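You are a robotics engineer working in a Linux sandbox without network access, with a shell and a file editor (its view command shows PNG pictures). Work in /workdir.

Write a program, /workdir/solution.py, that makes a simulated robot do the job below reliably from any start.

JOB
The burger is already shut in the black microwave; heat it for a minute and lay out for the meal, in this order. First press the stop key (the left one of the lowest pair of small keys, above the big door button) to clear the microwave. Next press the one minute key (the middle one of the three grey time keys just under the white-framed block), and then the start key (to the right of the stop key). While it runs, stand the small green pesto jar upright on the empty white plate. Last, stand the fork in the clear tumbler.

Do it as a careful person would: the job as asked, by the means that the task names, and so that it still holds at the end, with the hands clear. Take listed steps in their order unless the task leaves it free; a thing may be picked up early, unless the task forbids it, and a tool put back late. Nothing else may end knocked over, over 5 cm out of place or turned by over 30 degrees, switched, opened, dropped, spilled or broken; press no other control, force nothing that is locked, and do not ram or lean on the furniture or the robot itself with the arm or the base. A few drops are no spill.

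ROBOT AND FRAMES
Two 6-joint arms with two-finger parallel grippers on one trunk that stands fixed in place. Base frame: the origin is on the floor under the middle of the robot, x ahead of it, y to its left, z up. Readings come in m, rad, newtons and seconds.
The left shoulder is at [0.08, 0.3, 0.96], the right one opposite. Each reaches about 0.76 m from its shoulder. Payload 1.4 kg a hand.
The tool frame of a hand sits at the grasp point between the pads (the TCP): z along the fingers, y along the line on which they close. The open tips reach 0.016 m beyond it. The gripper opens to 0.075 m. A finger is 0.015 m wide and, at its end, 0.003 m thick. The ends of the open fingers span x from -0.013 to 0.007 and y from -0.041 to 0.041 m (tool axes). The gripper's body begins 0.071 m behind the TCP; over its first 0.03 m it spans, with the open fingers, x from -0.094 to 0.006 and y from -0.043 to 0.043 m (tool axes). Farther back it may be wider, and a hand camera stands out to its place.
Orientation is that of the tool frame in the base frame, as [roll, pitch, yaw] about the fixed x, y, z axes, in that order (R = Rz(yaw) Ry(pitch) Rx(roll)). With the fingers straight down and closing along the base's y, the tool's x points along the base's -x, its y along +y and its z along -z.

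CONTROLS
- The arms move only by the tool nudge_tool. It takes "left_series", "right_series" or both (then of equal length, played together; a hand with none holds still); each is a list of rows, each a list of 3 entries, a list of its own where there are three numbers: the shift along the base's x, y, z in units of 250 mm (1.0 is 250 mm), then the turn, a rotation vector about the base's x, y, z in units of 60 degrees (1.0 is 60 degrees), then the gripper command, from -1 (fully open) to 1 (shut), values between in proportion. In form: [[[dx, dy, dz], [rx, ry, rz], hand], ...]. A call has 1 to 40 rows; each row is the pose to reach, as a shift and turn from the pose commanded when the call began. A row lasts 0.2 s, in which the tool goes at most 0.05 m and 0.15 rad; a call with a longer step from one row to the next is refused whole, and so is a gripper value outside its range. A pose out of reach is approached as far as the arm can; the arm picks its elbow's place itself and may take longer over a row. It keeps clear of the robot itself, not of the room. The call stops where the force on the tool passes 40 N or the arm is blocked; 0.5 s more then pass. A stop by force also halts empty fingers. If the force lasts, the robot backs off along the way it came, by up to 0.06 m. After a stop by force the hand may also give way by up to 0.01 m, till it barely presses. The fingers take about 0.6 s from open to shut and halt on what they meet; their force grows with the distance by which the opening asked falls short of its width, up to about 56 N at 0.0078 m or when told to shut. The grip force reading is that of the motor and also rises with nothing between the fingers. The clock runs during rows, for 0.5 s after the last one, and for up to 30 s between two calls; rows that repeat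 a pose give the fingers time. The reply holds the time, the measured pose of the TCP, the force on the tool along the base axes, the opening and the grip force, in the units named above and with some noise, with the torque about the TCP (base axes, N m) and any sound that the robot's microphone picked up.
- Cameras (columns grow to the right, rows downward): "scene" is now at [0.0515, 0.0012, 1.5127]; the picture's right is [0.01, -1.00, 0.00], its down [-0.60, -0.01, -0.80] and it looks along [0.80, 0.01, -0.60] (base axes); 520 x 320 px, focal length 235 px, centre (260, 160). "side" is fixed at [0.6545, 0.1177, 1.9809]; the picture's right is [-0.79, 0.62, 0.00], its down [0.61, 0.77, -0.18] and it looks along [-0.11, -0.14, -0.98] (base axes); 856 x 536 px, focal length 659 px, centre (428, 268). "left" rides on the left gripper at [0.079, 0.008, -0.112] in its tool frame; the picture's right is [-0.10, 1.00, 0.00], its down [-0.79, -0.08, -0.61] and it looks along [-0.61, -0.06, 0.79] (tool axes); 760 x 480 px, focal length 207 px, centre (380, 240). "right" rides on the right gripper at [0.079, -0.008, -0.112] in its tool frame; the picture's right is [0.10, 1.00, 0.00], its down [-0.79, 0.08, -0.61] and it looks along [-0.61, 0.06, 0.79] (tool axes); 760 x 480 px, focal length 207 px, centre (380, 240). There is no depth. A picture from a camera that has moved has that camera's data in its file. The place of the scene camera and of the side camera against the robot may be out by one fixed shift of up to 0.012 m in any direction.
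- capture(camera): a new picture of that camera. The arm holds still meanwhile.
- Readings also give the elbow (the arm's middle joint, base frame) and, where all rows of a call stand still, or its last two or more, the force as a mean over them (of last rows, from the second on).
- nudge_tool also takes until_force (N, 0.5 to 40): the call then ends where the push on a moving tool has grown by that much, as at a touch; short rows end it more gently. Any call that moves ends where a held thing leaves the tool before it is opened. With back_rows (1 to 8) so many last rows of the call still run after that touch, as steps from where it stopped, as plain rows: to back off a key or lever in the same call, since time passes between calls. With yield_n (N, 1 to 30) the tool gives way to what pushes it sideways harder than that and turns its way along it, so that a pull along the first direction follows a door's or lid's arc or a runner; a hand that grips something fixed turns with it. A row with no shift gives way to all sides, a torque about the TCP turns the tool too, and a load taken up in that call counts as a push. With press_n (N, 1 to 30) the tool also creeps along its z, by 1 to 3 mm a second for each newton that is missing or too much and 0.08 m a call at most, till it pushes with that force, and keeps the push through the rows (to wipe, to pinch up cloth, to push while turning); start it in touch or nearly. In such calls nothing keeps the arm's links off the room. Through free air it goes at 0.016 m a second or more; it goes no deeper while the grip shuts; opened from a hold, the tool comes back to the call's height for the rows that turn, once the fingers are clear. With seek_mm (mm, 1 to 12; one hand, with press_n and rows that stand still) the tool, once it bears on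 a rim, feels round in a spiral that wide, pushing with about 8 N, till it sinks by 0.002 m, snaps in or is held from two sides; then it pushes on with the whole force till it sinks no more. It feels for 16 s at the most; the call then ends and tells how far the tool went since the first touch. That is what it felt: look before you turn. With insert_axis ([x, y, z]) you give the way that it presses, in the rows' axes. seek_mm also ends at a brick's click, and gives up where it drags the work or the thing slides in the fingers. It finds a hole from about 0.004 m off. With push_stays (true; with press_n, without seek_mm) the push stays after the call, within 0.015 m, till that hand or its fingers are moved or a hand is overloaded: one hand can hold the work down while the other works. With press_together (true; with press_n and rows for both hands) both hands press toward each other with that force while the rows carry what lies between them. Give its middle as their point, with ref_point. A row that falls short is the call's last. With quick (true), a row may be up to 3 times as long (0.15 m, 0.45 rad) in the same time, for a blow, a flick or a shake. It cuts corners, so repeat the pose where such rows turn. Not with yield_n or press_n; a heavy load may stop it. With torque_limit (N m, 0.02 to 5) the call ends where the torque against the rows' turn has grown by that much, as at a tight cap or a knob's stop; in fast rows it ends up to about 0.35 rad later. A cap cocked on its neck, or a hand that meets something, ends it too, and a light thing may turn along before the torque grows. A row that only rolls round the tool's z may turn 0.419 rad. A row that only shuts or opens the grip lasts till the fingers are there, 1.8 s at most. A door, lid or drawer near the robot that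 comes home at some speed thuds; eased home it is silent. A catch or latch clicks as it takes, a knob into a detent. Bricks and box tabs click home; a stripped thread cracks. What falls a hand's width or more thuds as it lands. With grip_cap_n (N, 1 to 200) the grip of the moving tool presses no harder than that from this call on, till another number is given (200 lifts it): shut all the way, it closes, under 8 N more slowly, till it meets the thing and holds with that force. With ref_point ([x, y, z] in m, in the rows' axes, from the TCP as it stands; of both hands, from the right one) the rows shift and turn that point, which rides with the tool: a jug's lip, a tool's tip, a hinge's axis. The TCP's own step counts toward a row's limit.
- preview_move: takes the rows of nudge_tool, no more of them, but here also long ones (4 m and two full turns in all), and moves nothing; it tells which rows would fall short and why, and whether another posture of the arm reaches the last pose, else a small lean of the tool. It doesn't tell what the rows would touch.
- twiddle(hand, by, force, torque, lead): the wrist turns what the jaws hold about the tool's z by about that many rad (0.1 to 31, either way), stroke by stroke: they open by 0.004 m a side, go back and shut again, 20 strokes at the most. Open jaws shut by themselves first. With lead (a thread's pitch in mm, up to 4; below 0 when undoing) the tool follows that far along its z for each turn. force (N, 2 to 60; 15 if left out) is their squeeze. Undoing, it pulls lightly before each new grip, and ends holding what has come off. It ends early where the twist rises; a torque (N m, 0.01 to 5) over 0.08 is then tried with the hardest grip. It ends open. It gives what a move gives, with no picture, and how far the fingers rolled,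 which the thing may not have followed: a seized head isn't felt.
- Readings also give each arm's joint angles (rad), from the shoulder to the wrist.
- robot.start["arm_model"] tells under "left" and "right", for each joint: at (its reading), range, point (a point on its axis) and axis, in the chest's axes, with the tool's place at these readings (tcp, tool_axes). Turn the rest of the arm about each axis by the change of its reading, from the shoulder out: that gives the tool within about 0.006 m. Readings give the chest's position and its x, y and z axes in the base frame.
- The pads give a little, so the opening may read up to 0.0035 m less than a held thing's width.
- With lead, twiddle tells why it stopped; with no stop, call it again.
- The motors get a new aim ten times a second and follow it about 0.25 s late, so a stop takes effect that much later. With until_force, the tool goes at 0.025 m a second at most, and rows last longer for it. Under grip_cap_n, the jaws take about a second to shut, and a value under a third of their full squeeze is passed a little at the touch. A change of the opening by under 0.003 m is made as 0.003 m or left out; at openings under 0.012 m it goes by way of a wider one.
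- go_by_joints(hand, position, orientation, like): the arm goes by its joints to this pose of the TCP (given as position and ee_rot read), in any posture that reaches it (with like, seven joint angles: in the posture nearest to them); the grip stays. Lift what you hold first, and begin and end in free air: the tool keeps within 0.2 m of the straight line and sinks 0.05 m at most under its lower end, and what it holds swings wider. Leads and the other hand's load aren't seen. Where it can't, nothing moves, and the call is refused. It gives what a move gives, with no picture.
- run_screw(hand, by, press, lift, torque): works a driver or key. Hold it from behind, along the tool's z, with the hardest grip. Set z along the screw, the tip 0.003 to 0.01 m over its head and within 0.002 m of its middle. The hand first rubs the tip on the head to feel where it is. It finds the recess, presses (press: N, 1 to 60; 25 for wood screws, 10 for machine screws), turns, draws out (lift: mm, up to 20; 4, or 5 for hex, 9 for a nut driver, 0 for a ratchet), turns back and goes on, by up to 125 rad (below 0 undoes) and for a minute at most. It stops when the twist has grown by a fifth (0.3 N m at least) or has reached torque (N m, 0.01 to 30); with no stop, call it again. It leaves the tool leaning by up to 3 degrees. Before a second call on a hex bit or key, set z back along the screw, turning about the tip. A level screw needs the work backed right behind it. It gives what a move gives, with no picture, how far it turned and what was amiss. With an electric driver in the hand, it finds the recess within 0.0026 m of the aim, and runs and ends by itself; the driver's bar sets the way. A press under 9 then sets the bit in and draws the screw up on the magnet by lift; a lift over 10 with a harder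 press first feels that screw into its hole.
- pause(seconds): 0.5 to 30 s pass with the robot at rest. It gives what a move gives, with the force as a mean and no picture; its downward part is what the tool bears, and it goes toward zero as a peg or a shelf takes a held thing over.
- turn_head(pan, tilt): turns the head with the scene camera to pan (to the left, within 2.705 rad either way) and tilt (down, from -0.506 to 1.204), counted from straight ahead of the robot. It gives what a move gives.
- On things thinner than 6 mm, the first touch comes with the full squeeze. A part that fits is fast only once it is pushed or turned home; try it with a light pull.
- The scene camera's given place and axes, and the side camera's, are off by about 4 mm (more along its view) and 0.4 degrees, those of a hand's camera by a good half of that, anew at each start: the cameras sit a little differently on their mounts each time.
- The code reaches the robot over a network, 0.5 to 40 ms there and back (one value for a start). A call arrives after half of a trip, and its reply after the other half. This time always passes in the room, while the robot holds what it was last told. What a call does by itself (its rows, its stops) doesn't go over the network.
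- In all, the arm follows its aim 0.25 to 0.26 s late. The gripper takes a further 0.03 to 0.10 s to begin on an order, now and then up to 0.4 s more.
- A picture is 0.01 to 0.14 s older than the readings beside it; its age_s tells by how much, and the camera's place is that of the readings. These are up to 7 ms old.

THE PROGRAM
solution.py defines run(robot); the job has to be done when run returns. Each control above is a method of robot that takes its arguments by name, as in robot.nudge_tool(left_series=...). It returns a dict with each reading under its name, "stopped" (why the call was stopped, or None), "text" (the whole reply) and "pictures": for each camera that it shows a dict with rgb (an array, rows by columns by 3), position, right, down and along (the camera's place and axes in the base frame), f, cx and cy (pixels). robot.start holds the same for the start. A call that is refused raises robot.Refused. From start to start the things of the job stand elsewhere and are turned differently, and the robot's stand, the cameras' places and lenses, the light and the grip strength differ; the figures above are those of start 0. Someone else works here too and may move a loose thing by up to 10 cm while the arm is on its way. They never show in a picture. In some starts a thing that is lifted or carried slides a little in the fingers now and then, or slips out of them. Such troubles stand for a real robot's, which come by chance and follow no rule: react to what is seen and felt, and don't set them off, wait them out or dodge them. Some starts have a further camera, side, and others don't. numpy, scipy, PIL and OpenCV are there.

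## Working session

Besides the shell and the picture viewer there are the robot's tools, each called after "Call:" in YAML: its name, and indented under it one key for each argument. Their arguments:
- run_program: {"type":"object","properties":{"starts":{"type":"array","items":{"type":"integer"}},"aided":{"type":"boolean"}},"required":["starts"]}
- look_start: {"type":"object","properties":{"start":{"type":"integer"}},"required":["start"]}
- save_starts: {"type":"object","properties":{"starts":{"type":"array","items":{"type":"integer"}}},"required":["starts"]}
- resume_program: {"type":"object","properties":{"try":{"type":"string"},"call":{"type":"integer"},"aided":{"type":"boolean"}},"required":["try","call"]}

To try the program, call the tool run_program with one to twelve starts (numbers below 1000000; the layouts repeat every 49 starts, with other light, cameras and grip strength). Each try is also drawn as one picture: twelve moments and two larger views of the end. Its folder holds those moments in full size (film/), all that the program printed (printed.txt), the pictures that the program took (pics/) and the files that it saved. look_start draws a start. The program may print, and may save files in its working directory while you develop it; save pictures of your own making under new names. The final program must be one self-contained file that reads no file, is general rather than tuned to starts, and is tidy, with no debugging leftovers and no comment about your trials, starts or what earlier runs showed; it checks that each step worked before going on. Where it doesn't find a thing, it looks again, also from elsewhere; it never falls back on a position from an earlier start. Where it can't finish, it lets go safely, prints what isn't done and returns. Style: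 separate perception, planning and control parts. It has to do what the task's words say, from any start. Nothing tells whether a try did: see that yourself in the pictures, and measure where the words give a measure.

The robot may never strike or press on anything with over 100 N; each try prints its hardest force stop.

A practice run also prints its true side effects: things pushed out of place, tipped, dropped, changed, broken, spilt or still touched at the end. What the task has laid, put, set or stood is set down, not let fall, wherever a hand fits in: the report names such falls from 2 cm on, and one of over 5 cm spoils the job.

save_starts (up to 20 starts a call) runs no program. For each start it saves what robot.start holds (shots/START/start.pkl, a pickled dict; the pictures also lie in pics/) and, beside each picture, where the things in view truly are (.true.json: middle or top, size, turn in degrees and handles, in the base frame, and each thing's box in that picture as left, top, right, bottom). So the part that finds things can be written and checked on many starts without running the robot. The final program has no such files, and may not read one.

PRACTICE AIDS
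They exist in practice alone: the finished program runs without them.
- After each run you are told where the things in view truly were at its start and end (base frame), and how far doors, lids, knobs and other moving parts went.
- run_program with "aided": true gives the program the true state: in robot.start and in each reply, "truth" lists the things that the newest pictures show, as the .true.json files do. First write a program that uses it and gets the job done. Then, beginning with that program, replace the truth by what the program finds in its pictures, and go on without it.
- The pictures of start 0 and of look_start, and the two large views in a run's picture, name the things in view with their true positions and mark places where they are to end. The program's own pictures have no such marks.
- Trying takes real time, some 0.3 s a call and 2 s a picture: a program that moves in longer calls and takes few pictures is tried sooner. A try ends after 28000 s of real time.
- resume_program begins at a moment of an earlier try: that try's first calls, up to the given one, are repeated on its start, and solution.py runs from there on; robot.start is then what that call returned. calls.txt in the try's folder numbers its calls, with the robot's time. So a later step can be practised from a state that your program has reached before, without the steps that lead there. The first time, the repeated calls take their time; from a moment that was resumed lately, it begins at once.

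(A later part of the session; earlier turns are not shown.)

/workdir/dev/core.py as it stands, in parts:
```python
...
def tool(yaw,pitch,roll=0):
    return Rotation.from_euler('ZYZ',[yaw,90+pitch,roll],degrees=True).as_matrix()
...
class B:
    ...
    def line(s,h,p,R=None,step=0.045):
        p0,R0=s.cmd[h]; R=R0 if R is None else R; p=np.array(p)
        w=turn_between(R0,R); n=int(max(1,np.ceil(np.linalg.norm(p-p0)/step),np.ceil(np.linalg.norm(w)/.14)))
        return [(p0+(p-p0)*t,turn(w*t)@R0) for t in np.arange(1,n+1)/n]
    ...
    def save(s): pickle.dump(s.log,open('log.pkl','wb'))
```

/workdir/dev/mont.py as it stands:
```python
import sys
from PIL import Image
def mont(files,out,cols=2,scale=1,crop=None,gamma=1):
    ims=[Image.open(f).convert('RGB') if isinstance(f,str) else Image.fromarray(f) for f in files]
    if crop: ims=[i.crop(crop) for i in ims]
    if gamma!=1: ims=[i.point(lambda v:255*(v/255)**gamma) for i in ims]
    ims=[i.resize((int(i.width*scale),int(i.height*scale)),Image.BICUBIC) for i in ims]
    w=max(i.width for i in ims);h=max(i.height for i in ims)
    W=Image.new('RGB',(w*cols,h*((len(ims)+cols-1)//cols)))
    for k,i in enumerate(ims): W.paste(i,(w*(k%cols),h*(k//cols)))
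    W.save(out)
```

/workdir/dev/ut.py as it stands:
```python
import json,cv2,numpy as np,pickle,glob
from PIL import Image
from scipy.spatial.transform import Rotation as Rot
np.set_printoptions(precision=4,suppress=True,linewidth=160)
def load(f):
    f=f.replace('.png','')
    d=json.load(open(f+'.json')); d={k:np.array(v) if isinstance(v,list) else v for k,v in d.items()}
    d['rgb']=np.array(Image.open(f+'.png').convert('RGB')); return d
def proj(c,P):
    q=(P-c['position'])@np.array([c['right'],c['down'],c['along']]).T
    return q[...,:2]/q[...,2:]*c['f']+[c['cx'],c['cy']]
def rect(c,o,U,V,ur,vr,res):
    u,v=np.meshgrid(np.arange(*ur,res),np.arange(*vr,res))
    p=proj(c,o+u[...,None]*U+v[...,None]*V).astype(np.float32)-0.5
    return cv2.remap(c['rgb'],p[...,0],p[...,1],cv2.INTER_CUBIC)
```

Call:
run_program:
  starts: [1,4,18,33]
  aided: true

```text
start 1: the program ran to its end; ended at 41 s after 37 calls; force stops 0; side effects: none; picture: runs/006_start1/film.png
truly, at the start (base frame, m): stop key middle [0.804, -0.289, 0.976], slid to -0.0 (shut 0.0, open 0.001); start key middle [0.793, -0.327, 0.977], slid to -0.0 (shut 0.0, open 0.001); green pesto jar middle [0.505, -0.189, 0.943], turned 100.0 degrees; side plate middle [0.49, -0.005, 0.91], turned -94.0 degrees; fork middle [0.579, 0.196, 0.911], turned -165.0 degrees; tumbler middle [0.497, 0.311, 0.946], turned 93.0 degrees; lid middle [0.505, -0.189, 0.983], turned 100.0 degrees; top drawer middle [0.592, 0.467, 0.779], slid to 0.0 (shut 0.0, open 0.475); second drawer middle [0.592, 0.467, 0.635], slid to 0.0 (shut 0.0, open 0.475); right cupboard door middle [0.394, -0.135, 0.51], turned to 0.0 degrees (shut 0.0, open 108.0); pasta bag middle [0.714, -0.409, 0.962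], turned -180.0 degrees
truly, at the end (base frame, m): stop key middle [0.804, -0.289, 0.976], slid to -0.0 (shut 0.0, open 0.001); one min key middle [0.798, -0.309, 1.046], slid to -0.0 (shut 0.0, open 0.001); start key middle [0.793, -0.327, 0.977], slid to -0.0 (shut 0.0, open 0.001); green pesto jar middle [0.505, -0.189, 0.943], turned 100.0 degrees; side plate middle [0.49, -0.005, 0.91], turned -94.0 degrees; fork middle [0.579, 0.196, 0.911], turned -165.0 degrees; tumbler middle [0.497, 0.311, 0.946], turned 93.0 degrees; lid middle [0.505, -0.189, 0.983], turned 100.0 degrees; microwave wall switch middle [0.716, -0.439, 1.046], turned to 10.0 degrees (shut -10.0, open 10.0); top drawer middle [0.592, 0.467, 0.779], slid to 0.0 (shut 0.0, open 0.475); pasta bag middle [0.714, -0.409, 0.962], turned -180.0 degrees
truly, parts that move: stop key slides from 0 (shut) to 1 (open) mm: -0 at the start, -0 to -0 on the way, -0 at the end; start key slides from 0 (shut) to 1 (open) mm: -0 at the start, -0 to -0 on the way, -0 at the end; top drawer slides from 0 (shut) to 475 (open) mm: 0 at the start, 0 to 0 on the way, 0 at the end; second drawer slides from 0 (shut) to 475 (open) mm: 0 at the start, 0 to 0 on the way, 0 at the end; right cupboard door turns from 0 (shut) to 108 (open) degrees: 0 at the start, 0 to 0 on the way, 0 at the end; microwave wall switch turns from -10 (shut) to 10 (open) degrees: 10 at the start, 10 to 10 on the way, 10 at the end; one min key slides from 0 (shut) to 1 (open) mm: -0 at the start, -0 to -0 on the way, -0 at the end; thaw by weight key slides from 0 (shut) to 1 (open) mm: -0 at the start, -0 to -0 on the way, -0 at the end
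1.6  left [0.305 0.299 1.023] err [-0.7  1.1 -2. ] [0.  0.3 0.1] F [-5.6, -0.7, -3.5] w 0.0751 0.1 None []
1.6  right [ 0.302 -0.3    1.023] err [-2.4  0.2 -1.6] [ 0.1  0.3 -0. ] F [-5.3, -0.4, -4.0] w 0.0751 0.1 None []
4.6 park left [0.16  0.583 1.149] err [ 0.4  2.7 -0.5] [-0.4  0.4  0.1] F [2.9, 1.9, 4.6] w 0.0751 0.1 None []
4.6 park right [ 0.359 -0.3    1.18 ] err [-0.5 -0.  -0.1] [0.  0.3 0. ] F [1.2, 0.7, 1.6] w 0.0 44.8 None []
13.7 look right [ 0.658 -0.266  1.091] err [-0.8 -2.2 -0.2] [-0.2  0.4  0.4] F [-3.7, -2.1, -0.7] w 0.0 44.9 None []
15.2 look right [ 0.751 -0.291  1.049] err [-2.9  0.3  5.8] [-0.  -0.7 -0.5] F [-6.4, -0.5, -1.2] w 0.0 44.8 None []
16.4 look right [ 0.75  -0.312  0.987] err [ 0.8 -2.  10.1] [-0.  -0.9 -0.4] F [-0.1, 0.2, 2.6] w 0.0 44.7 None []
17.9 look right [ 0.746 -0.289  1.078] err [  1.3  -0.7 -13.9] [-0.3  1.1  0.3] F [-8.9, -1.4, -3.3] w 0.0 44.5 None []
21.6 jar right [ 0.429 -0.211  1.109] err [ 3.2 -2.3  1.3] [ 0.3 -0.4 -0.7] F [3.6, 0.9, 4.1] w 0.0751 0.0 None []
23.0 jar right [ 0.417 -0.214  1.015] err [-0.2 -3.1  1.7] [ 0.2  0.2 -0.6] F [-0.8, 0.2, -0.2] w 0.0751 0.0 None []
24.2 jar right [ 0.453 -0.205  0.981] err [-4.6 -4.1 -3.5] [-0.1  0.9 -0.6] F [-3.5, -1.5, -1.5] w 0.0751 0.1 None []
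25.5 jar right [ 0.411 -0.216  1.074] err [ 1.7 -3.1 -4.6] [ 0.1  0.6 -0.4] F [-0.3, 0.0, -4.0] w 0.0751 0.1 None []
28.1 watch right [0.37 0.13 1.1 ] err [ 0.7 -2.4  0.4] [ 0.4 -0.1  0.2] F [-4.0, -6.4, -5.0] w 0.0751 0.1 None []
31.4 park right [ 0.358 -0.301  1.181] err [-2.4 -1.5  0.9] [ 0.   0.2 -0.1] F [1.8, 1.9, 3.7] w 0.0751 0.0 None []
34.1 lsurvey left [0.36  0.269 1.102] err [ 0.1 -1.3  2. ] [-0.4 -0.1 -0.6] F [-0.5, 1.3, -0.3] w 0.038 0.1 None []
36.3 hover left [0.573 0.195 1.026] err [-6.1 -1.4  1.4] [0.4 0.3 0. ] F [-4.9, 1.5, -0.5] w 0.038 0.1 None []
37.3 hover left [0.548 0.197 1.04 ] err [-1.   0.7 -5.1] [ 0.3  0.5 -0. ] F [11.8, -1.5, 6.4] w 0.038 0.1 None []
38.9 tumbler left [0.415 0.309 1.077] err [-4.5 -0.4 -0.6] [-0.2  0.4  0. ] F [3.0, -1.0, 2.8] w 0.038 0.0 None []
40.6 tumbler left [0.494 0.31  1.147] err [-3.1 -0.7  7.2] [-0.  -0.3  0.1] F [-0.1, -0.8, 1.2] w 0.038 0.1 None []

start 4: the program ran to its end; ended at 40 s after 37 calls; force stops 0; side effects: none; picture: runs/006_start4/film.png
truly, at the start (base frame, m): stop key middle [0.754, -0.289, 0.976], slid to -0.0 (shut 0.0, open 0.001); one min key middle [0.748, -0.309, 1.046], slid to -0.0 (shut 0.0, open 0.001); start key middle [0.743, -0.327, 0.977], slid to -0.0 (shut 0.0, open 0.001); green pesto jar middle [0.503, -0.165, 0.943], turned -126.0 degrees; side plate middle [0.488, 0.024, 0.91], turned 2.0 degrees; fork middle [0.347, 0.259, 0.911], turned 102.0 degrees; tumbler middle [0.534, 0.31, 0.946], turned 5.0 degrees; lid middle [0.503, -0.165, 0.983], turned -126.0 degrees; pasta bag middle [0.664, -0.409, 0.962], turned -180.0 degrees; microwave wall switch middle [0.666, -0.439, 1.046], turned to 10.0 degrees (shut -10.0, open 10.0); ten sec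 key middle [0.742, -0.329, 1.046], slid to -0.0 (shut 0.0, open 0.001); ready meal key middle [0.742, -0.329, 1.065], slid to -0.0 (shut 0.0, open 0.001); weight up key middle [0.744, -0.324, 1.012], slid to -0.0 (shut 0.0, open 0.001); time of day key middle [0.744, -0.324, 0.997], slid to -0.0 (shut 0.0, open 0.001); pizza key middle [0.742, -0.329, 1.081], slid to -0.0 (shut 0.0, open 0.001); cook power key middle [0.748, -0.309, 1.031], slid to -0.0 (shut 0.0, open 0.001)
truly, at the end (base frame, m): stop key middle [0.754, -0.289, 0.976], slid to -0.0 (shut 0.0, open 0.001); one min key middle [0.748, -0.309, 1.046], slid to -0.0 (shut 0.0, open 0.001); start key middle [0.743, -0.327, 0.977], slid to -0.0 (shut 0.0, open 0.001); green pesto jar middle [0.503, -0.165, 0.943], turned -126.0 degrees; side plate middle [0.488, 0.024, 0.91], turned 2.0 degrees; fork middle [0.347, 0.259, 0.911], turned 102.0 degrees; tumbler middle [0.534, 0.31, 0.946], turned 5.0 degrees; lid middle [0.503, -0.165, 0.983], turned -126.0 degrees; microwave wall switch middle [0.666, -0.439, 1.046], turned to 10.0 degrees (shut -10.0, open 10.0); top drawer middle [0.542, 0.467, 0.779], slid to 0.0 (shut 0.0, open 0.475); thaw by weight key middle [0.744, -0.324, 1.101], slid to -0.0 (shut 0.0, open 0.001); pasta bag middle [0.664, -0.409, 0.962], turned -180.0 degrees; pizza key middle [0.742, -0.329, 1.081], slid to -0.0 (shut 0.0, open 0.001); ready meal key middle [0.742, -0.329, 1.065], slid to -0.0 (shut 0.0, open 0.001); thaw by time key middle [0.752, -0.293, 1.101], slid to -0.0 (shut 0.0, open 0.001); baked potato key middle [0.748, -0.309, 1.081], slid to -0.0 (shut 0.0, open 0.001)
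truly, parts that move: stop key slides from 0 (shut) to 1 (open) mm: -0 at the start, -0 to -0 on the way, -0 at the end; one min key slides from 0 (shut) to 1 (open) mm: -0 at the start, -0 to -0 on the way, -0 at the end; start key slides from 0 (shut) to 1 (open) mm: -0 at the start, -0 to -0 on the way, -0 at the end; microwave wall switch turns from -10 (shut) to 10 (open) degrees: 10 at the start, 10 to 10 on the way, 10 at the end; ten sec key slides from 0 (shut) to 1 (open) mm: -0 at the start, -0 to -0 on the way, -0 at the end; ready meal key slides from 0 (shut) to 1 (open) mm: -0 at the start, -0 to -0 on the way, -0 at the end; weight up key slides from 0 (shut) to 1 (open) mm: -0 at the start, -0 to -0 on the way, -0 at the end; time of day key slides from 0 (shut) to 1 (open) mm: -0 at the start, -0 to -0 on the way, -0 at the end
0.9  left [0.3   0.246 1.034] err [0.  0.2 0. ] [-0.  -0.   0.1] F [0.6, 0.1, 0.1] w 0.0751 0.2 None []
0.9  right [ 0.496 -0.299  1.034] err [0. 0. 0.] [0. 0. 0.] F [-0.2, 0.8, 0.2] w 0.0751 0.1 None []
3.7 park left [0.161 0.578 1.149] err [ 1.2 -1.6 -1.3] [-0.4 -0.  -0.1] F [1.2, -0.4, -0.9] w 0.0751 0.0 None []
3.7 park right [ 0.358 -0.3    1.183] err [-1.6  0.   2.8] [-0.  -0.1  0.1] F [0.1, -0.2, 1.9] w 0.0 43.9 None []
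12.4 look right [ 0.606 -0.265  1.092] err [-2.6 -1.3  0.8] [-0.2  0.2  0.3] F [-4.1, -1.7, -0.2] w 0.0 43.7 None []
13.8 look right [ 0.702 -0.291  1.045] err [-2.9  0.4  1.6] [-0.  -0.1 -0.3] F [-7.8, 0.0, -1.6] w 0.0 43.9 None []
14.9 look right [ 0.7   -0.308  0.985] err [1.1 1.5 8.9] [-0.  -0.7 -0.2] F [0.9, 1.0, 1.3] w 0.0 44.0 None []
16.1 look right [ 0.696 -0.288  1.082] err [ 1.   0.4 -9.3] [-0.2  0.7  0.4] F [-1.8, -1.1, -4.0] w 0.0 43.5 None []
19.8 jar right [ 0.428 -0.189  1.109] err [ 3.1 -0.1  1.8] [ 0.4 -0.4 -0.5] F [3.1, 0.7, 2.4] w 0.0751 0.1 None []
21.2 jar right [ 0.418 -0.192  1.014] err [ 1.  -0.4  1.1] [ 0.2  0.4 -0.6] F [2.3, 0.6, 1.7] w 0.0751 0.1 None []
22.3 jar right [ 0.451 -0.181  0.981] err [-4.9 -1.9 -3.9] [ 0.   0.8 -0.6] F [-4.1, -1.5, -1.1] w 0.0751 0.0 None []
23.5 jar right [ 0.41  -0.194  1.073] err [ 0.8 -0.6 -5.5] [ 0.2  0.5 -0.4] F [1.0, -0.4, -2.6] w 0.0751 0.0 None []
UNREACHABLE right [0.399 0.136 1.1  ]
25.8 watch right [0.398 0.136 1.099] err [ 0.   0.7 -0.1] [ 0.2  0.  -0.2] F [-2.5, -3.4, -2.6] w 0.0751 0.0 None []
29.1 park right [ 0.36  -0.298  1.18 ] err [-0.   1.9  0.4] [-0.2  0.2  0.2] F [0.8, 1.9, 0.0] w 0.0751 0.1 None []
31.8 lsurvey left [0.36  0.27  1.099] err [ 0.1  0.1 -0.7] [-0.1 -0.4  0.2] F [-2.6, 0.5, -1.5] w 0.038 0.0 None []
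34.7 hover left [0.348 0.258 1.029] err [ 1.5 -0.9  3.6] [-0.8 -1.   0.5] F [0.0, 0.9, 1.7] w 0.038 0.0 None []
35.4 hover left [0.319 0.258 1.045] err [ 2.  -0.8 -0.3] [-0.5 -0.1  0.1] F [0.3, 0.4, 0.3] w 0.038 0.0 None []
38.4 tumbler left [0.456 0.308 1.076] err [-0.1 -0.5 -2. ] [ 0.1  0.7 -0.3] F [-1.2, -1.6, -1.0] w 0.038 0.0 None []
39.9 tumbler left [0.532 0.309 1.141] err [-2.3 -1.2  1.3] [-0.1  0.4 -0.2] F [-4.5, -0.6, -2.5] w 0.038 0.1 None []

start 18: the program ran to its end; ended at 40 s after 37 calls; force stops 0; side effects: none; picture: runs/006_start18/film.png
truly, at the start (base frame, m): stop key middle [0.804, -0.389, 0.976], slid to -0.0 (shut 0.0, open 0.001); one min key middle [0.798, -0.409, 1.046], slid to -0.0 (shut 0.0, open 0.001); start key middle [0.793, -0.427, 0.977], slid to -0.0 (shut 0.0, open 0.001); green pesto jar middle [0.599, -0.292, 0.943], turned -55.0 degrees; side plate middle [0.452, -0.055, 0.91], turned 4.0 degrees; fork middle [0.465, 0.192, 0.911], turned 112.0 degrees; tumbler middle [0.59, 0.11, 0.946], turned -90.0 degrees; lid middle [0.599, -0.292, 0.983], turned -55.0 degrees; top drawer middle [0.592, 0.367, 0.779], slid to 0.0 (shut 0.0, open 0.475); second drawer middle [0.592, 0.367, 0.635], slid to 0.0 (shut 0.0, open 0.475); right cupboard door middle [0.394, -0.235, 0.51], turned to 0.0 degrees (shut 0.0, open 108.0)
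truly, at the end (base frame, m): stop key middle [0.804, -0.389, 0.976], slid to -0.0 (shut 0.0, open 0.001); one min key middle [0.798, -0.409, 1.046], slid to -0.0 (shut 0.0, open 0.001); start key middle [0.793, -0.427, 0.977], slid to -0.0 (shut 0.0, open 0.001); green pesto jar middle [0.599, -0.292, 0.943], turned -55.0 degrees; side plate middle [0.452, -0.055, 0.91], turned 4.0 degrees; fork middle [0.465, 0.192, 0.911], turned 112.0 degrees; tumbler middle [0.59, 0.11, 0.946], turned -90.0 degrees; lid middle [0.599, -0.292, 0.983], turned -55.0 degrees; phone charger middle [0.966, -0.037, 1.186], turned -16.0 degrees; microwave door middle [0.871, -0.19, 1.042], turned to 0.1 degrees (shut 0.0, open 100.0); microwave wall switch middle [0.716, -0.539, 1.046], turned to 10.0 degrees (shut -10.0, open 10.0); brown sauce bottle flip lid middle [0.98, 0.31, 1.1], turned to -0.0 degrees (shut 0.0, open 150.0); top drawer middle [0.592, 0.367, 0.779], slid to 0.0 (shut 0.0, open 0.475)
truly, parts that move: stop key slides from 0 (shut) to 1 (open) mm: -0 at the start, -0 to -0 on the way, -0 at the end; one min key slides from 0 (shut) to 1 (open) mm: -0 at the start, -0 to -0 on the way, -0 at the end; start key slides from 0 (shut) to 1 (open) mm: -0 at the start, -0 to -0 on the way, -0 at the end; top drawer slides from 0 (shut) to 475 (open) mm: 0 at the start, 0 to 0 on the way, 0 at the end; second drawer slides from 0 (shut) to 475 (open) mm: 0 at the start, 0 to 0 on the way, 0 at the end; right cupboard door turns from 0 (shut) to 108 (open) degrees: 0 at the start, 0 to 0 on the way, 0 at the end; microwave wall switch turns from -10 (shut) to 10 (open) degrees: 10 at the start, 10 to 10 on the way, 10 at the end; popcorn key slides from 0 (shut) to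 1 (open) mm: -0 at the start, -0 to -0 on the way, -0 at the end
1.5  left [0.304 0.3   1.024] err [-1.1  1.9 -1.4] [0. 0. 0.] F [-3.9, -1.3, -3.8] w 0.0751 0.0 None []
1.5  right [ 0.306 -0.3    1.024] err [-0.6  0.1 -1.5] [-0.   0.3 -0. ] F [-3.0, 0.5, -2.8] w 0.0751 0.1 None []
4.4 park left [0.158 0.58  1.149] err [-2.2 -0.4 -0.5] [-0.3  0.5  0.2] F [0.6, 2.1, 2.7] w 0.0751 0.0 None []
4.4 park right [ 0.358 -0.299  1.181] err [-1.8  0.8  1.1] [0.2 0.4 0.3] F [1.5, -1.4, 2.2] w 0.0 38.1 None []
13.5 look right [ 0.654 -0.361  1.09 ] err [-4.   2.9 -1.1] [0.  0.5 0.5] F [-2.0, 1.5, -0.5] w 0.0 38.7 None []
14.9 look right [ 0.753 -0.389  1.052] err [-1.3  2.4  8.6] [ 0.1 -1.3 -0.2] F [-2.0, 1.0, -0.7] w 0.0 38.9 None []
16.1 look right [ 0.75  -0.408  0.988] err [ 1.2  1.6 11.8] [ 0.2 -1.  -0.3] F [0.4, 0.1, 1.7] w 0.0 38.9 None []
17.4 look right [ 0.748 -0.389  1.085] err [ 3.4 -0.4 -6.8] [-0.1  0.3  0.2] F [-6.6, 0.5, -4.3] w 0.0 38.5 None []
20.9 jar right [ 0.519 -0.293  1.107] err [ 2.4 -0.3  0. ] [-0.  -0.3 -0.4] F [4.3, -0.2, 2.5] w 0.0751 0.0 None []
22.3 jar right [ 0.509 -0.294  1.012] err [ 0.2 -1.  -0.7] [-0.   0.4 -0.4] F [4.6, 1.1, 1.8] w 0.0751 0.1 None []
23.5 jar right [ 0.545 -0.293  0.983] err [-5.1  0.  -1.1] [-0.   0.4 -0.3] F [-3.7, -0.6, -0.8] w 0.0751 0.0 None []
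24.7 jar right [ 0.501 -0.294  1.073] err [ 0.8 -0.5 -6. ] [ 0.   0.6 -0.3] F [-0.7, 1.2, -3.1] w 0.0751 0.0 None []
27.2 watch right [ 0.417 -0.027  1.101] err [ 1.3 -2.5  0.8] [ 0.4 -0.3 -0.4] F [0.3, 0.2, -0.2] w 0.0751 0.0 None []
29.5 park right [ 0.36  -0.298  1.181] err [0.3 1.8 0.6] [-0.   0.2  0.6] F [-0.7, 1.4, -0.6] w 0.0751 0.0 None []
32.3 lsurvey left [0.358 0.267 1.098] err [-2.3 -2.6 -1.7] [-0.4 -0.6 -0.4] F [-2.2, 1.0, -2.2] w 0.038 0.0 None []
34.8 hover left [0.463 0.193 1.027] err [-2.   1.4  2.1] [-0.4 -0.2  0.3] F [-6.0, 2.5, -3.0] w 0.038 0.0 None []
35.6 hover left [0.438 0.191 1.043] err [ 3.  -1.2 -1.8] [-0.3 -0.1 -0.2] F [8.2, -2.1, 3.9] w 0.038 0.1 None []
38.0 tumbler left [0.516 0.135 1.073] err [-0.8 -0.9 -4.9] [ 0.4  0.5 -0.2] F [-1.8, 1.1, -1.8] w 0.038 0.1 None []
39.6 tumbler left [0.587 0.109 1.139] err [-2.7 -1.2 -0.7] [ 0.2  0.3 -0.1] F [1.6, -1.3, 1.1] w 0.038 0.1 None []

start 33: the program ran to its end; ended at 40 s after 37 calls; force stops 0; side effects: none; picture: runs/006_start33/film.png
truly, at the start (base frame, m): stop key middle [0.754, -0.389, 0.976], slid to -0.0 (shut 0.0, open 0.001); one min key middle [0.748, -0.409, 1.046], slid to -0.0 (shut 0.0, open 0.001); start key middle [0.743, -0.427, 0.977], slid to -0.0 (shut 0.0, open 0.001); green pesto jar middle [0.554, -0.357, 0.943], turned -111.0 degrees; side plate middle [0.517, -0.12, 0.91], turned 122.0 degrees; fork middle [0.361, 0.217, 0.911], turned 104.0 degrees; tumbler middle [0.553, 0.182, 0.946], turned 22.0 degrees; lid middle [0.554, -0.357, 0.983], turned -111.0 degrees; top drawer middle [0.542, 0.367, 0.779], slid to 0.0 (shut 0.0, open 0.475); cheese slice middle [0.645, 0.54, 0.909]; cheese saucer middle [0.645, 0.54, 0.91],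 turned -90.0 degrees; microwave wall switch middle [0.666, -0.539, 1.046], turned to 10.0 degrees (shut -10.0, open 10.0); pasta bag middle [0.664, -0.509, 0.962], turned -180.0 degrees
truly, at the end (base frame, m): stop key middle [0.754, -0.389, 0.976], slid to -0.0 (shut 0.0, open 0.001); one min key middle [0.748, -0.409, 1.046], slid to -0.0 (shut 0.0, open 0.001); start key middle [0.743, -0.427, 0.977], slid to -0.0 (shut 0.0, open 0.001); green pesto jar middle [0.554, -0.357, 0.943], turned -111.0 degrees; side plate middle [0.517, -0.12, 0.91], turned 122.0 degrees; fork middle [0.361, 0.217, 0.911], turned 104.0 degrees; tumbler middle [0.553, 0.182, 0.946], turned 22.0 degrees; lid middle [0.554, -0.357, 0.983], turned -111.0 degrees; microwave wall switch middle [0.666, -0.539, 1.046], turned to 10.0 degrees (shut -10.0, open 10.0); brown sauce bottle flip lid middle [0.93, 0.31, 1.1], turned to -0.0 degrees (shut 0.0, open 150.0); thaw by weight key middle [0.744, -0.424, 1.101], slid to -0.0 (shut 0.0, open 0.001); thaw by time key middle [0.752, -0.393, 1.101], slid to -0.0 (shut 0.0, open 0.001); top drawer middle [0.542, 0.367, 0.779], slid to 0.0 (shut 0.0, open 0.475); baked potato key middle [0.748, -0.409, 1.081], slid to -0.0 (shut 0.0, open 0.001); pizza key middle [0.742, -0.429, 1.081], slid to -0.0 (shut 0.0, open 0.001); popcorn key middle [0.754, -0.389, 1.081], slid to -0.0 (shut 0.0, open 0.001)
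truly, parts that move: stop key slides from 0 (shut) to 1 (open) mm: -0 at the start, -0 to -0 on the way, -0 at the end; one min key slides from 0 (shut) to 1 (open) mm: -0 at the start, -0 to -0 on the way, -0 at the end; start key slides from 0 (shut) to 1 (open) mm: -0 at the start, -0 to -0 on the way, -0 at the end; top drawer slides from 0 (shut) to 475 (open) mm: 0 at the start, 0 to 0 on the way, 0 at the end; microwave wall switch turns from -10 (shut) to 10 (open) degrees: 10 at the start, 10 to 10 on the way, 10 at the end; thaw by weight key slides from 0 (shut) to 1 (open) mm: -0 at the start, -0 to -0 on the way, -0 at the end; thaw by time key slides from 0 (shut) to 1 (open) mm: -0 at the start, -0 to -0 on the way, -0 at the end; baked potato key slides from 0 (shut) to 1 (open) mm: -0 at the start, -0 to -0 on the way, -0 at the end
0.9  left [0.305 0.301 1.033] err [0.  0.1 0. ] [0. 0. 0.] F [-0.3, 0.7, -0.2] w 0.0749 0.1 None []
0.9  right [ 0.238 -0.462  1.034] err [0. 0. 0.] [0. 0. 0.] F [0.2, -0.7, 0.3] w 0.0749 0.1 None []
3.8 park left [0.162 0.578 1.149] err [ 2.2 -1.6 -0.7] [-0.5  0.5 -0.3] F [0.7, 3.9, 5.2] w 0.0749 0.0 None []
3.8 park right [ 0.36  -0.301  1.179] err [ 0.1 -1.1 -1.1] [-0.2  0.3 -0.1] F [2.0, -1.1, 5.2] w 0.0 44.7 None []
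12.9 look right [ 0.605 -0.362  1.092] err [-3.6  1.3  0.4] [-0.3  0.6  0.3] F [-3.6, 0.4, -0.9] w 0.0 44.7 None []
14.3 look right [ 0.701 -0.39   1.048] err [-3.6  1.8  4.3] [-0.1 -0.6 -0.2] F [-6.0, 1.1, -1.8] w 0.0 44.2 None []
15.5 look right [ 0.699 -0.408  0.986] err [-0.4  1.7  9.6] [-0.2 -0.7 -0.3] F [0.8, -0.1, 1.8] w 0.0 44.7 None []
16.9 look right [ 0.696 -0.389  1.081] err [  1.1  -0.1 -10.8] [-0.1  0.6  0.1] F [-6.7, 0.1, -4.1] w 0.0 44.6 None []
20.4 jar right [ 0.477 -0.346  1.108] err [4.7 1.5 0.6] [ 0.1 -0.4 -0.3] F [0.9, 1.5, 0.2] w 0.0749 0.0 None []
21.7 jar right [ 0.464 -0.348  1.013] err [-0.2 -1.6 -0.2] [ 0.2  0.5 -0. ] F [3.1, -0.1, 1.0] w 0.0749 0.1 None []
23.0 jar right [ 0.5   -0.352  0.984] err [-4.7 -0.5 -0.4] [0.2 0.5 0.1] F [-3.7, 0.8, -0.9] w 0.0749 0.1 None []
24.2 jar right [ 0.457 -0.347  1.073] err [ 1.  -1.1 -6. ] [0.2 0.6 0. ] F [-0.6, 0.3, -2.1] w 0.0749 0.1 None []
26.8 watch right [0.395 0.027 1.103] err [-0.3 -1.2  3.5] [ 0.3  0.  -0.1] F [-3.7, -3.8, -4.4] w 0.0749 0.1 None []
29.2 park right [ 0.359 -0.299  1.179] err [-1.3  0.7 -0.6] [-0.1  0.2  0.3] F [0.9, 1.0, 3.2] w 0.0749 0.1 None []
32.0 lsurvey left [0.361 0.27  1.1  ] err [1.3 0.4 0.4] [-0.1 -0.3 -0.3] F [-2.4, 0.3, -3.0] w 0.038 0.0 None []
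34.6 hover left [0.362 0.217 1.03 ] err [0.8 0.2 4.6] [-0.5 -0.7  0.5] F [1.4, -0.2, 0.6] w 0.038 0.0 None []
35.4 hover left [0.334 0.215 1.045] err [ 2.7 -2.2  0. ] [-0.4 -0.3 -0.2] F [4.4, -1.0, 3.2] w 0.038 0.0 None []
38.0 tumbler left [0.476 0.198 1.077] err [-1.2 -2.1 -1.1] [ 0.4  0.2 -0.5] F [4.0, -1.2, 3.7] w 0.038 0.0 None []
39.6 tumbler left [0.551 0.181 1.145] err [-2.3 -0.5  4.8] [ 0.2 -0.4  0. ] F [0.8, -0.2, 1.7] w 0.038 0.0 None []
```

```bash
cd /workdir/dev
python3 - <<'E'
from ut import *
from mont import mont
ims=[]
for s in (1,4,18,33):
    L={(e['tag'],e['cam']):e['pic']['rgb'] for e in pickle.load(open(f'../runs/006_start{s}/log.pkl','rb'))}
    ims+=[L['survey','scene'],L['panel start','scene'],L['over tumbler','scene']]
mont(ims,'../m1.png',cols=3)
L=[{(e['tag'],e['cam']):e['pic']['rgb'] for e in pickle.load(open(f'../runs/006_start{s}/log.pkl','rb'))} for s in (1,18)]
mont([L[0]['jar far','right'],L[1]['jar near','right'],L[0]['tumbler watch','right'],L[0]['left survey','left'],L[0]['fork hover','left'],L[1]['fork hover','left'],L[1]['tumbler left','left'],L[1]['panel start','right']],'../m2.png',cols=2,scale=0.9)
E
```

```text
(no output)
```

View /workdir/m1.png

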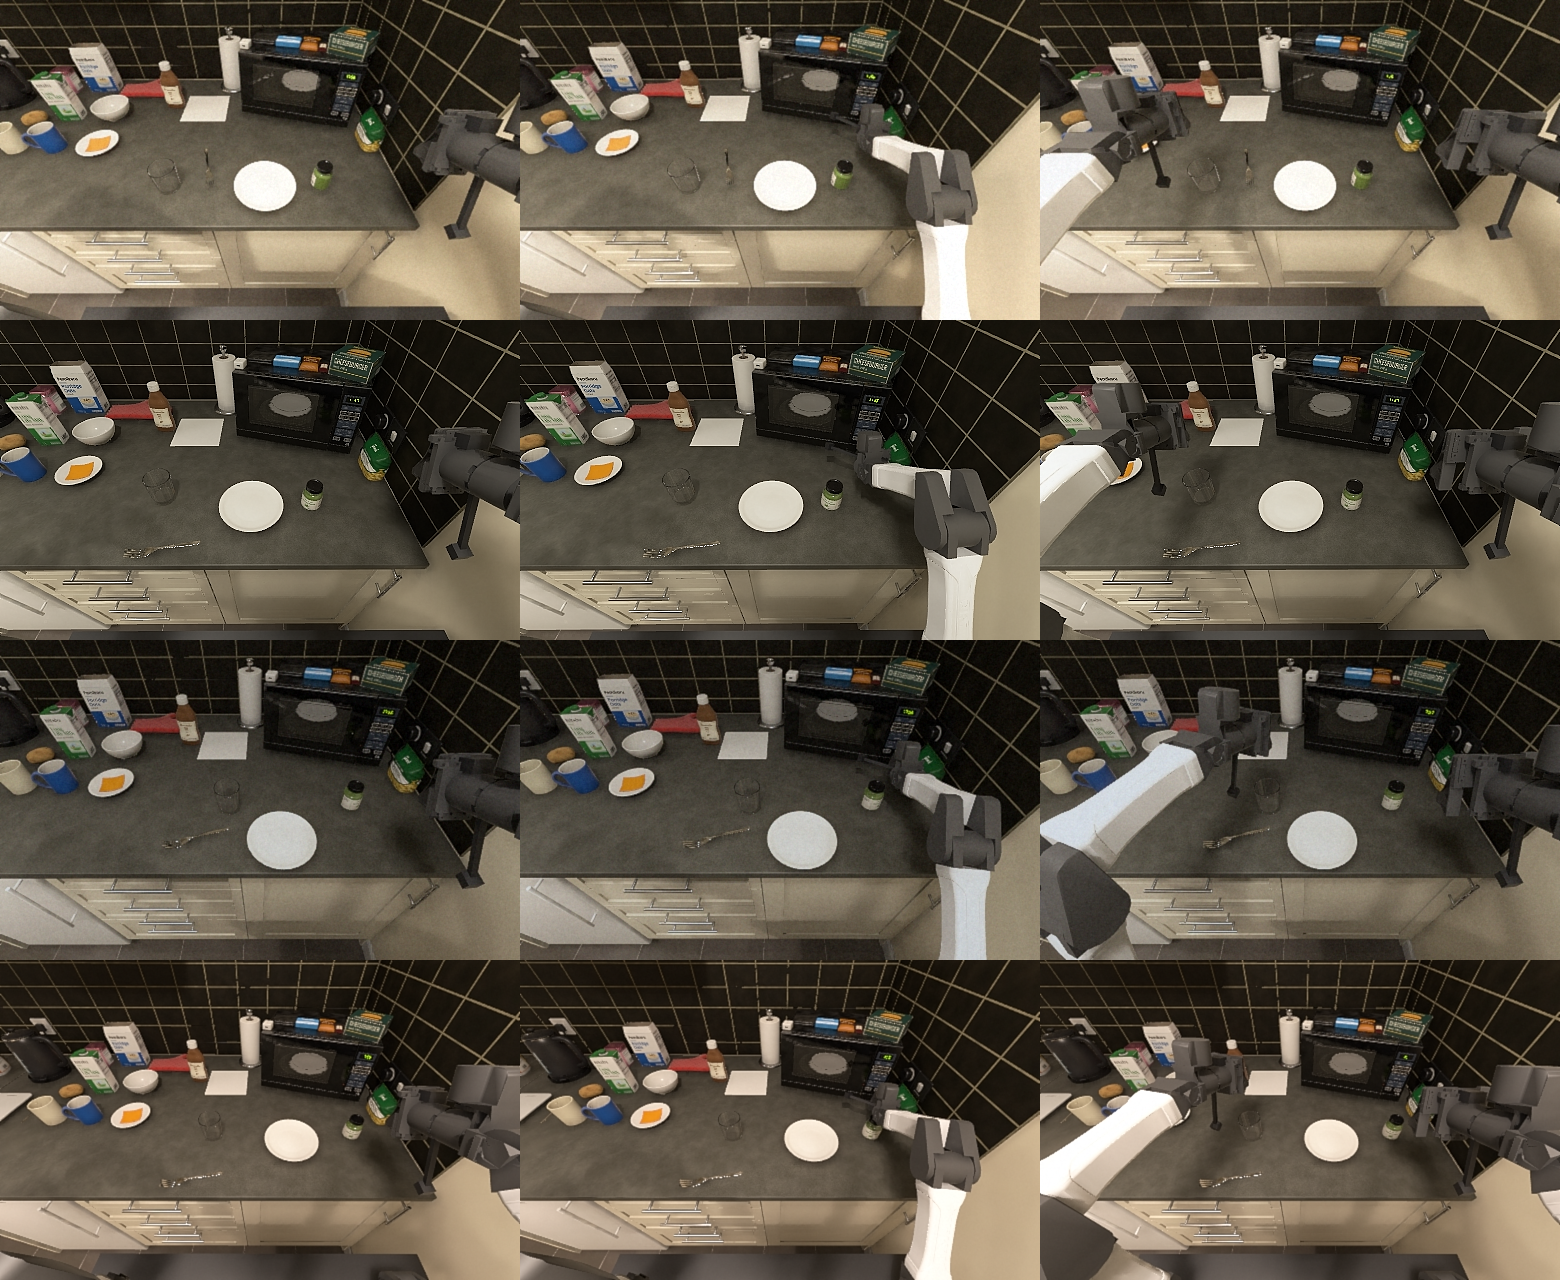

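View /workdir/m2.png

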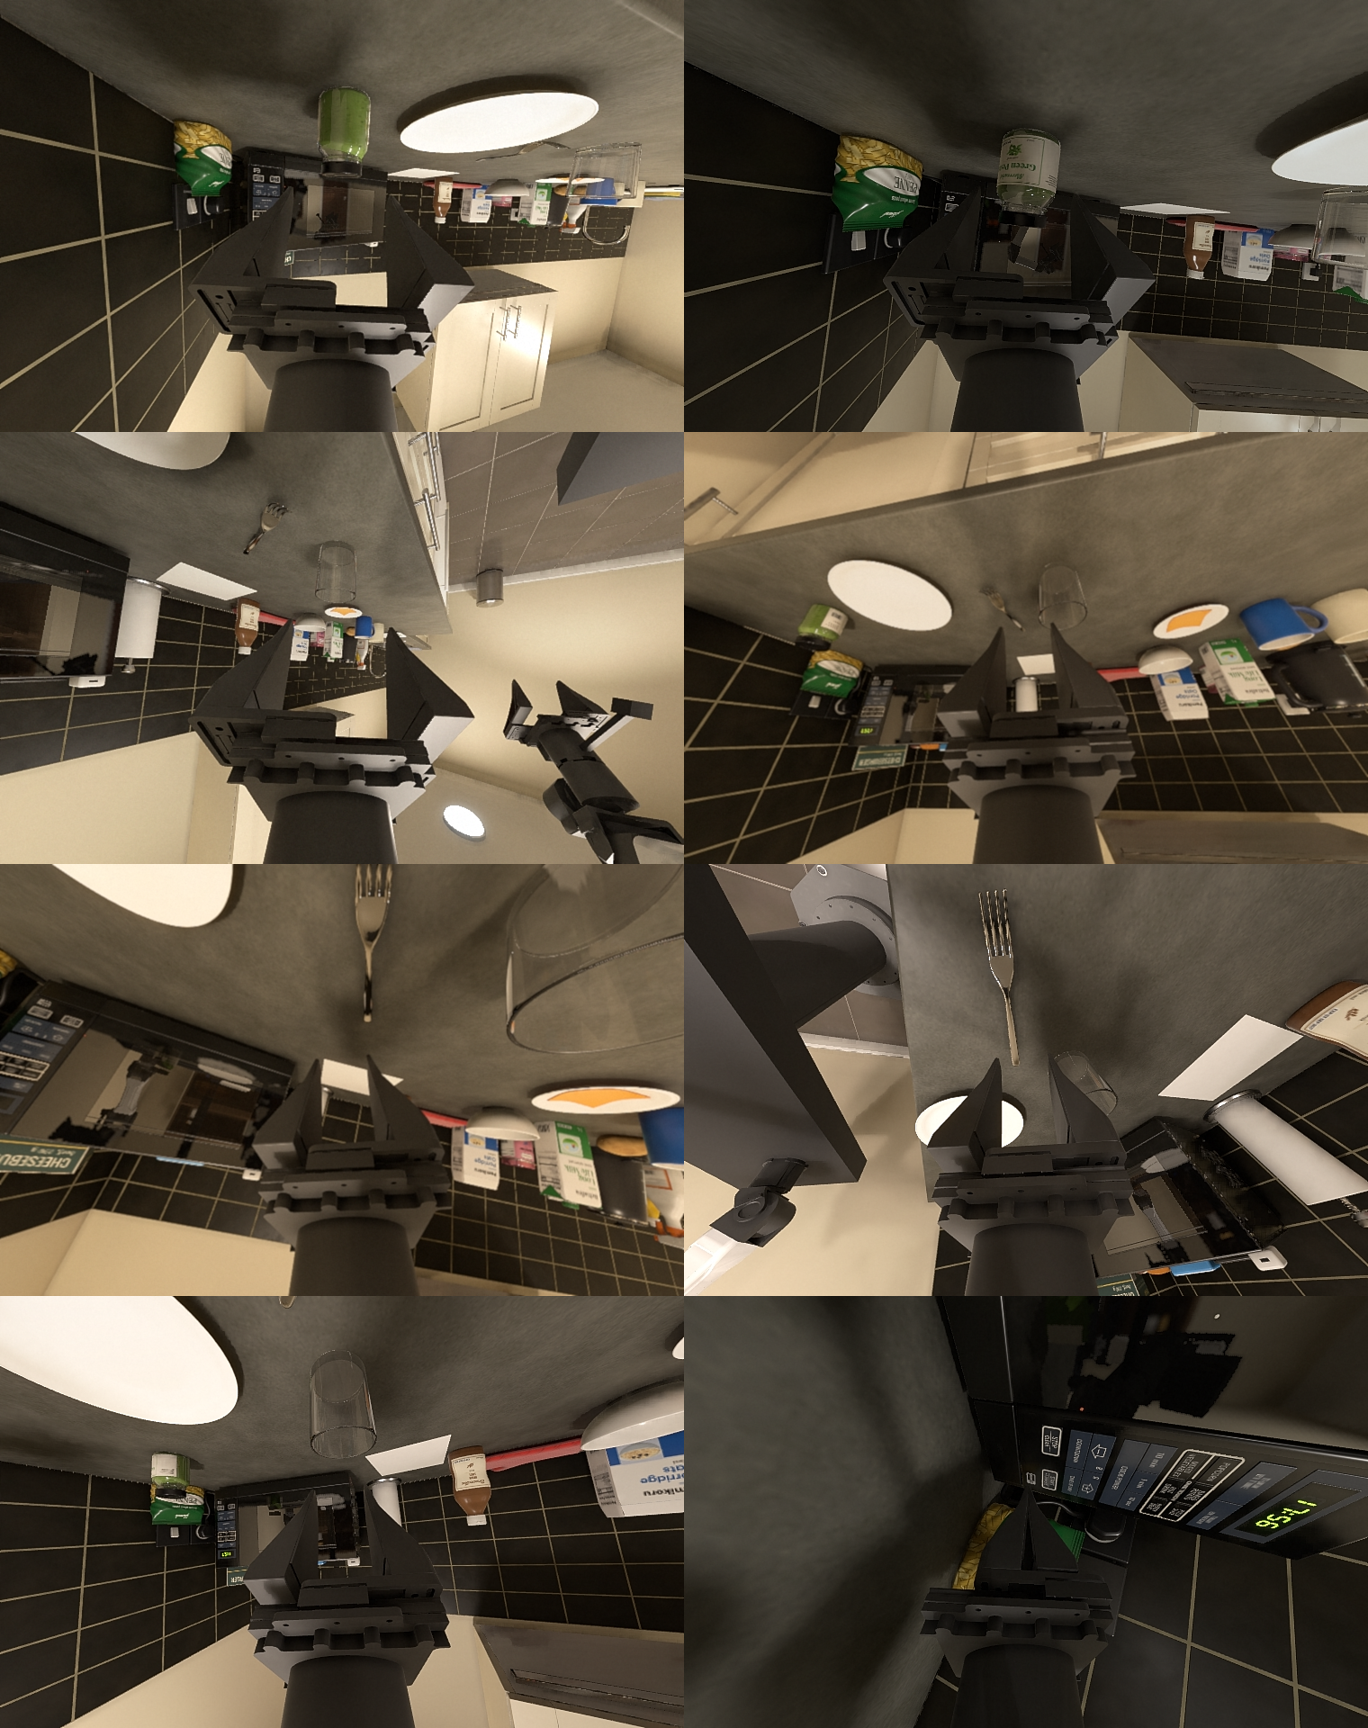

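```bash
cd /workdir/dev
cat > vis.py <<'E'
import cv2
import numpy as np
from scipy.optimize import least_squares
from scipy.spatial.transform import Rotation
UP = np.array([0.0, 0.0, 1.0])
def turn(v): return Rotation.from_rotvec(v).as_matrix()

class View:
    """One picture with its pinhole camera."""
    def __init__(self, picture):
        self.rgb = np.asarray(picture["rgb"], np.float32)
        self.grey = self.rgb.mean(axis=2)
        self.position = np.array(picture["position"], float)
        self.axes = np.array([picture["right"], picture["down"], picture["along"]], float)
        self.focal = float(picture["f"])
        self.centre = np.array([picture["cx"], picture["cy"]]) - 0.5

    def project(self, points):
        local = (points - self.position) @ self.axes.T
        return local[..., :2] / np.maximum(local[..., 2:], 1e-3) * self.focal + self.centre

    def ray(self, pixels):
        flat = (np.asarray(pixels, float) - self.centre) / self.focal
        return flat @ self.axes[:2] + self.axes[2]

    def at_height(self, pixels, z):
        ray = self.ray(pixels)
        return self.position + ray * (z - self.position[2]) / ray[..., 2:]

    def sample(self, image, points):
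        pixels = self.project(points).astype(np.float32)
        return cv2.remap(image, pixels, None, cv2.INTER_LINEAR, borderMode=cv2.BORDER_REPLICATE)
E
python3 - <<'E'
from ut import *
from vis import *
from mont import mont
# crude template in mm
def draw(res=0.4):
    u0,v0=-45,-110
    im=np.full((int(215/res),int(90/res)),20,np.float32)
    def box(a,b,c,d,g): im[int(round((b-v0)/res)):int(round((d-v0)/res)),int(round((a-u0)/res)):int(round((c-u0)/res))]=g
    box(-32,-97,32,-69,70);box(-24,-92,24,-74,25)
    box(-32,-63,32,-47,70)
    box(-32,-43,32,-11,180);box(-30.5,-41.5,30.5,-12.5,35);box(-31,-27.7,31,-26.3,150)
    box(-32,-8,32,23,70);box(-32,26,32,57,70)
    for u,v in((-20.5,70),(19,69)):
        box(u-12,v-8,u+12,v+8,150);box(u-10.7,v-6.7,u+10.7,v+6.7,50)
    return im
T=draw()
def norm(im):
    a=cv2.GaussianBlur(im,(0,0),1.5)-cv2.GaussianBlur(im,(0,0),10)
    return a/np.sqrt(cv2.GaussianBlur(a*a,(0,0),20)+9)
acc=[]
o=np.array([0.796,-0.308,1.046]);U=np.array([-.28,-.96,0]);V=np.array([0,0,-1.])
for r,x in [('005',x) for x in ['015','068','087','105','108']]+[('004',x) for x in ['024','051','054']]:
    c=load(f'../runs/{r}_start0/pics/{x}_right')
    im=rect(c,o,U,V,(-.045+.0002,.045),(-.110+.0002,.105),0.0004)[:T.shape[0],:T.shape[1]]
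    H=np.eye(3,dtype=np.float32)
    for g in (21,9,3):
        cc,H=cv2.findTransformECC(norm(T),norm(im.mean(2).astype(np.float32)),H,cv2.MOTION_HOMOGRAPHY,(3,100,1e-6),None,g)
    acc.append(cv2.warpPerspective(im,H,T.shape[::-1],flags=cv2.INTER_CUBIC+cv2.WARP_INVERSE_MAP)); print(cc)
M=np.median(acc,0).astype(np.uint8); np.save('panelmean.npy',M)
big=cv2.resize((255*(M/255)**0.6).astype(np.uint8),None,fx=2.5,fy=2.5,interpolation=cv2.INTER_CUBIC)
for v in range(-110,105,10):
    y=int((v+110)*6.25); cv2.line(big,(0,y),(40,y),(255,255,0)); cv2.putText(big,str(v),(0,y-2),0,.4,(255,255,0))
for u in range(-40,45,10):
    x=int((u+45)*6.25); cv2.line(big,(x,0),(x,40),(255,255,0)); cv2.putText(big,str(u),(x+2,12),0,.4,(255,255,0))
Image.fromarray(big).save('../m1.png')
g=M.mean(2)
def edges(p,o0):
    d=np.gradient(cv2.GaussianBlur(p[None].astype(np.float32),(0,0),.8)[0]); out=[]
    for i in range(1,len(d)-1):
        if abs(d[i])>2.5 and abs(d[i])>=abs(d[i-1]) and abs(d[i])>abs(d[i+1]): out.append('%.1f%s'%((i+.5)*.4+o0,'+' if d[i]>0 else '-'))
    return ' '.join(out)
col=lambda a,b:g[:,int((a+45)/.4):int((b+45)/.4)].mean(1)
row=lambda a,b:g[int((a+110)/.4):int((b+110)/.4)].mean(0)
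print('v@-27',edges(col(-29,-25),-110)); print('v@-20',edges(col(-22,-14),-110)); print('v@20',edges(col(14,24),-110))
for v in (-95,-75,-50,-38,-5,20,29,55,65): print('u@',v,edges(row(v-1,v+1),-45))
E
```

```text
0.6182215776431977
0.38526904146624286
0.37376586082164565Traceback (most recent call last):
  File "<stdin>", line 27, in <module>
cv2.error: OpenCV(4.12.0) /io/opencv/modules/video/src/ecc.cpp:589: error: (-7:Iterations do not converge) The algorithm stopped before its convergence. The correlation is going to be minimized. Images may be uncorrelated or non-overlapped in function 'findTransformECC'
```

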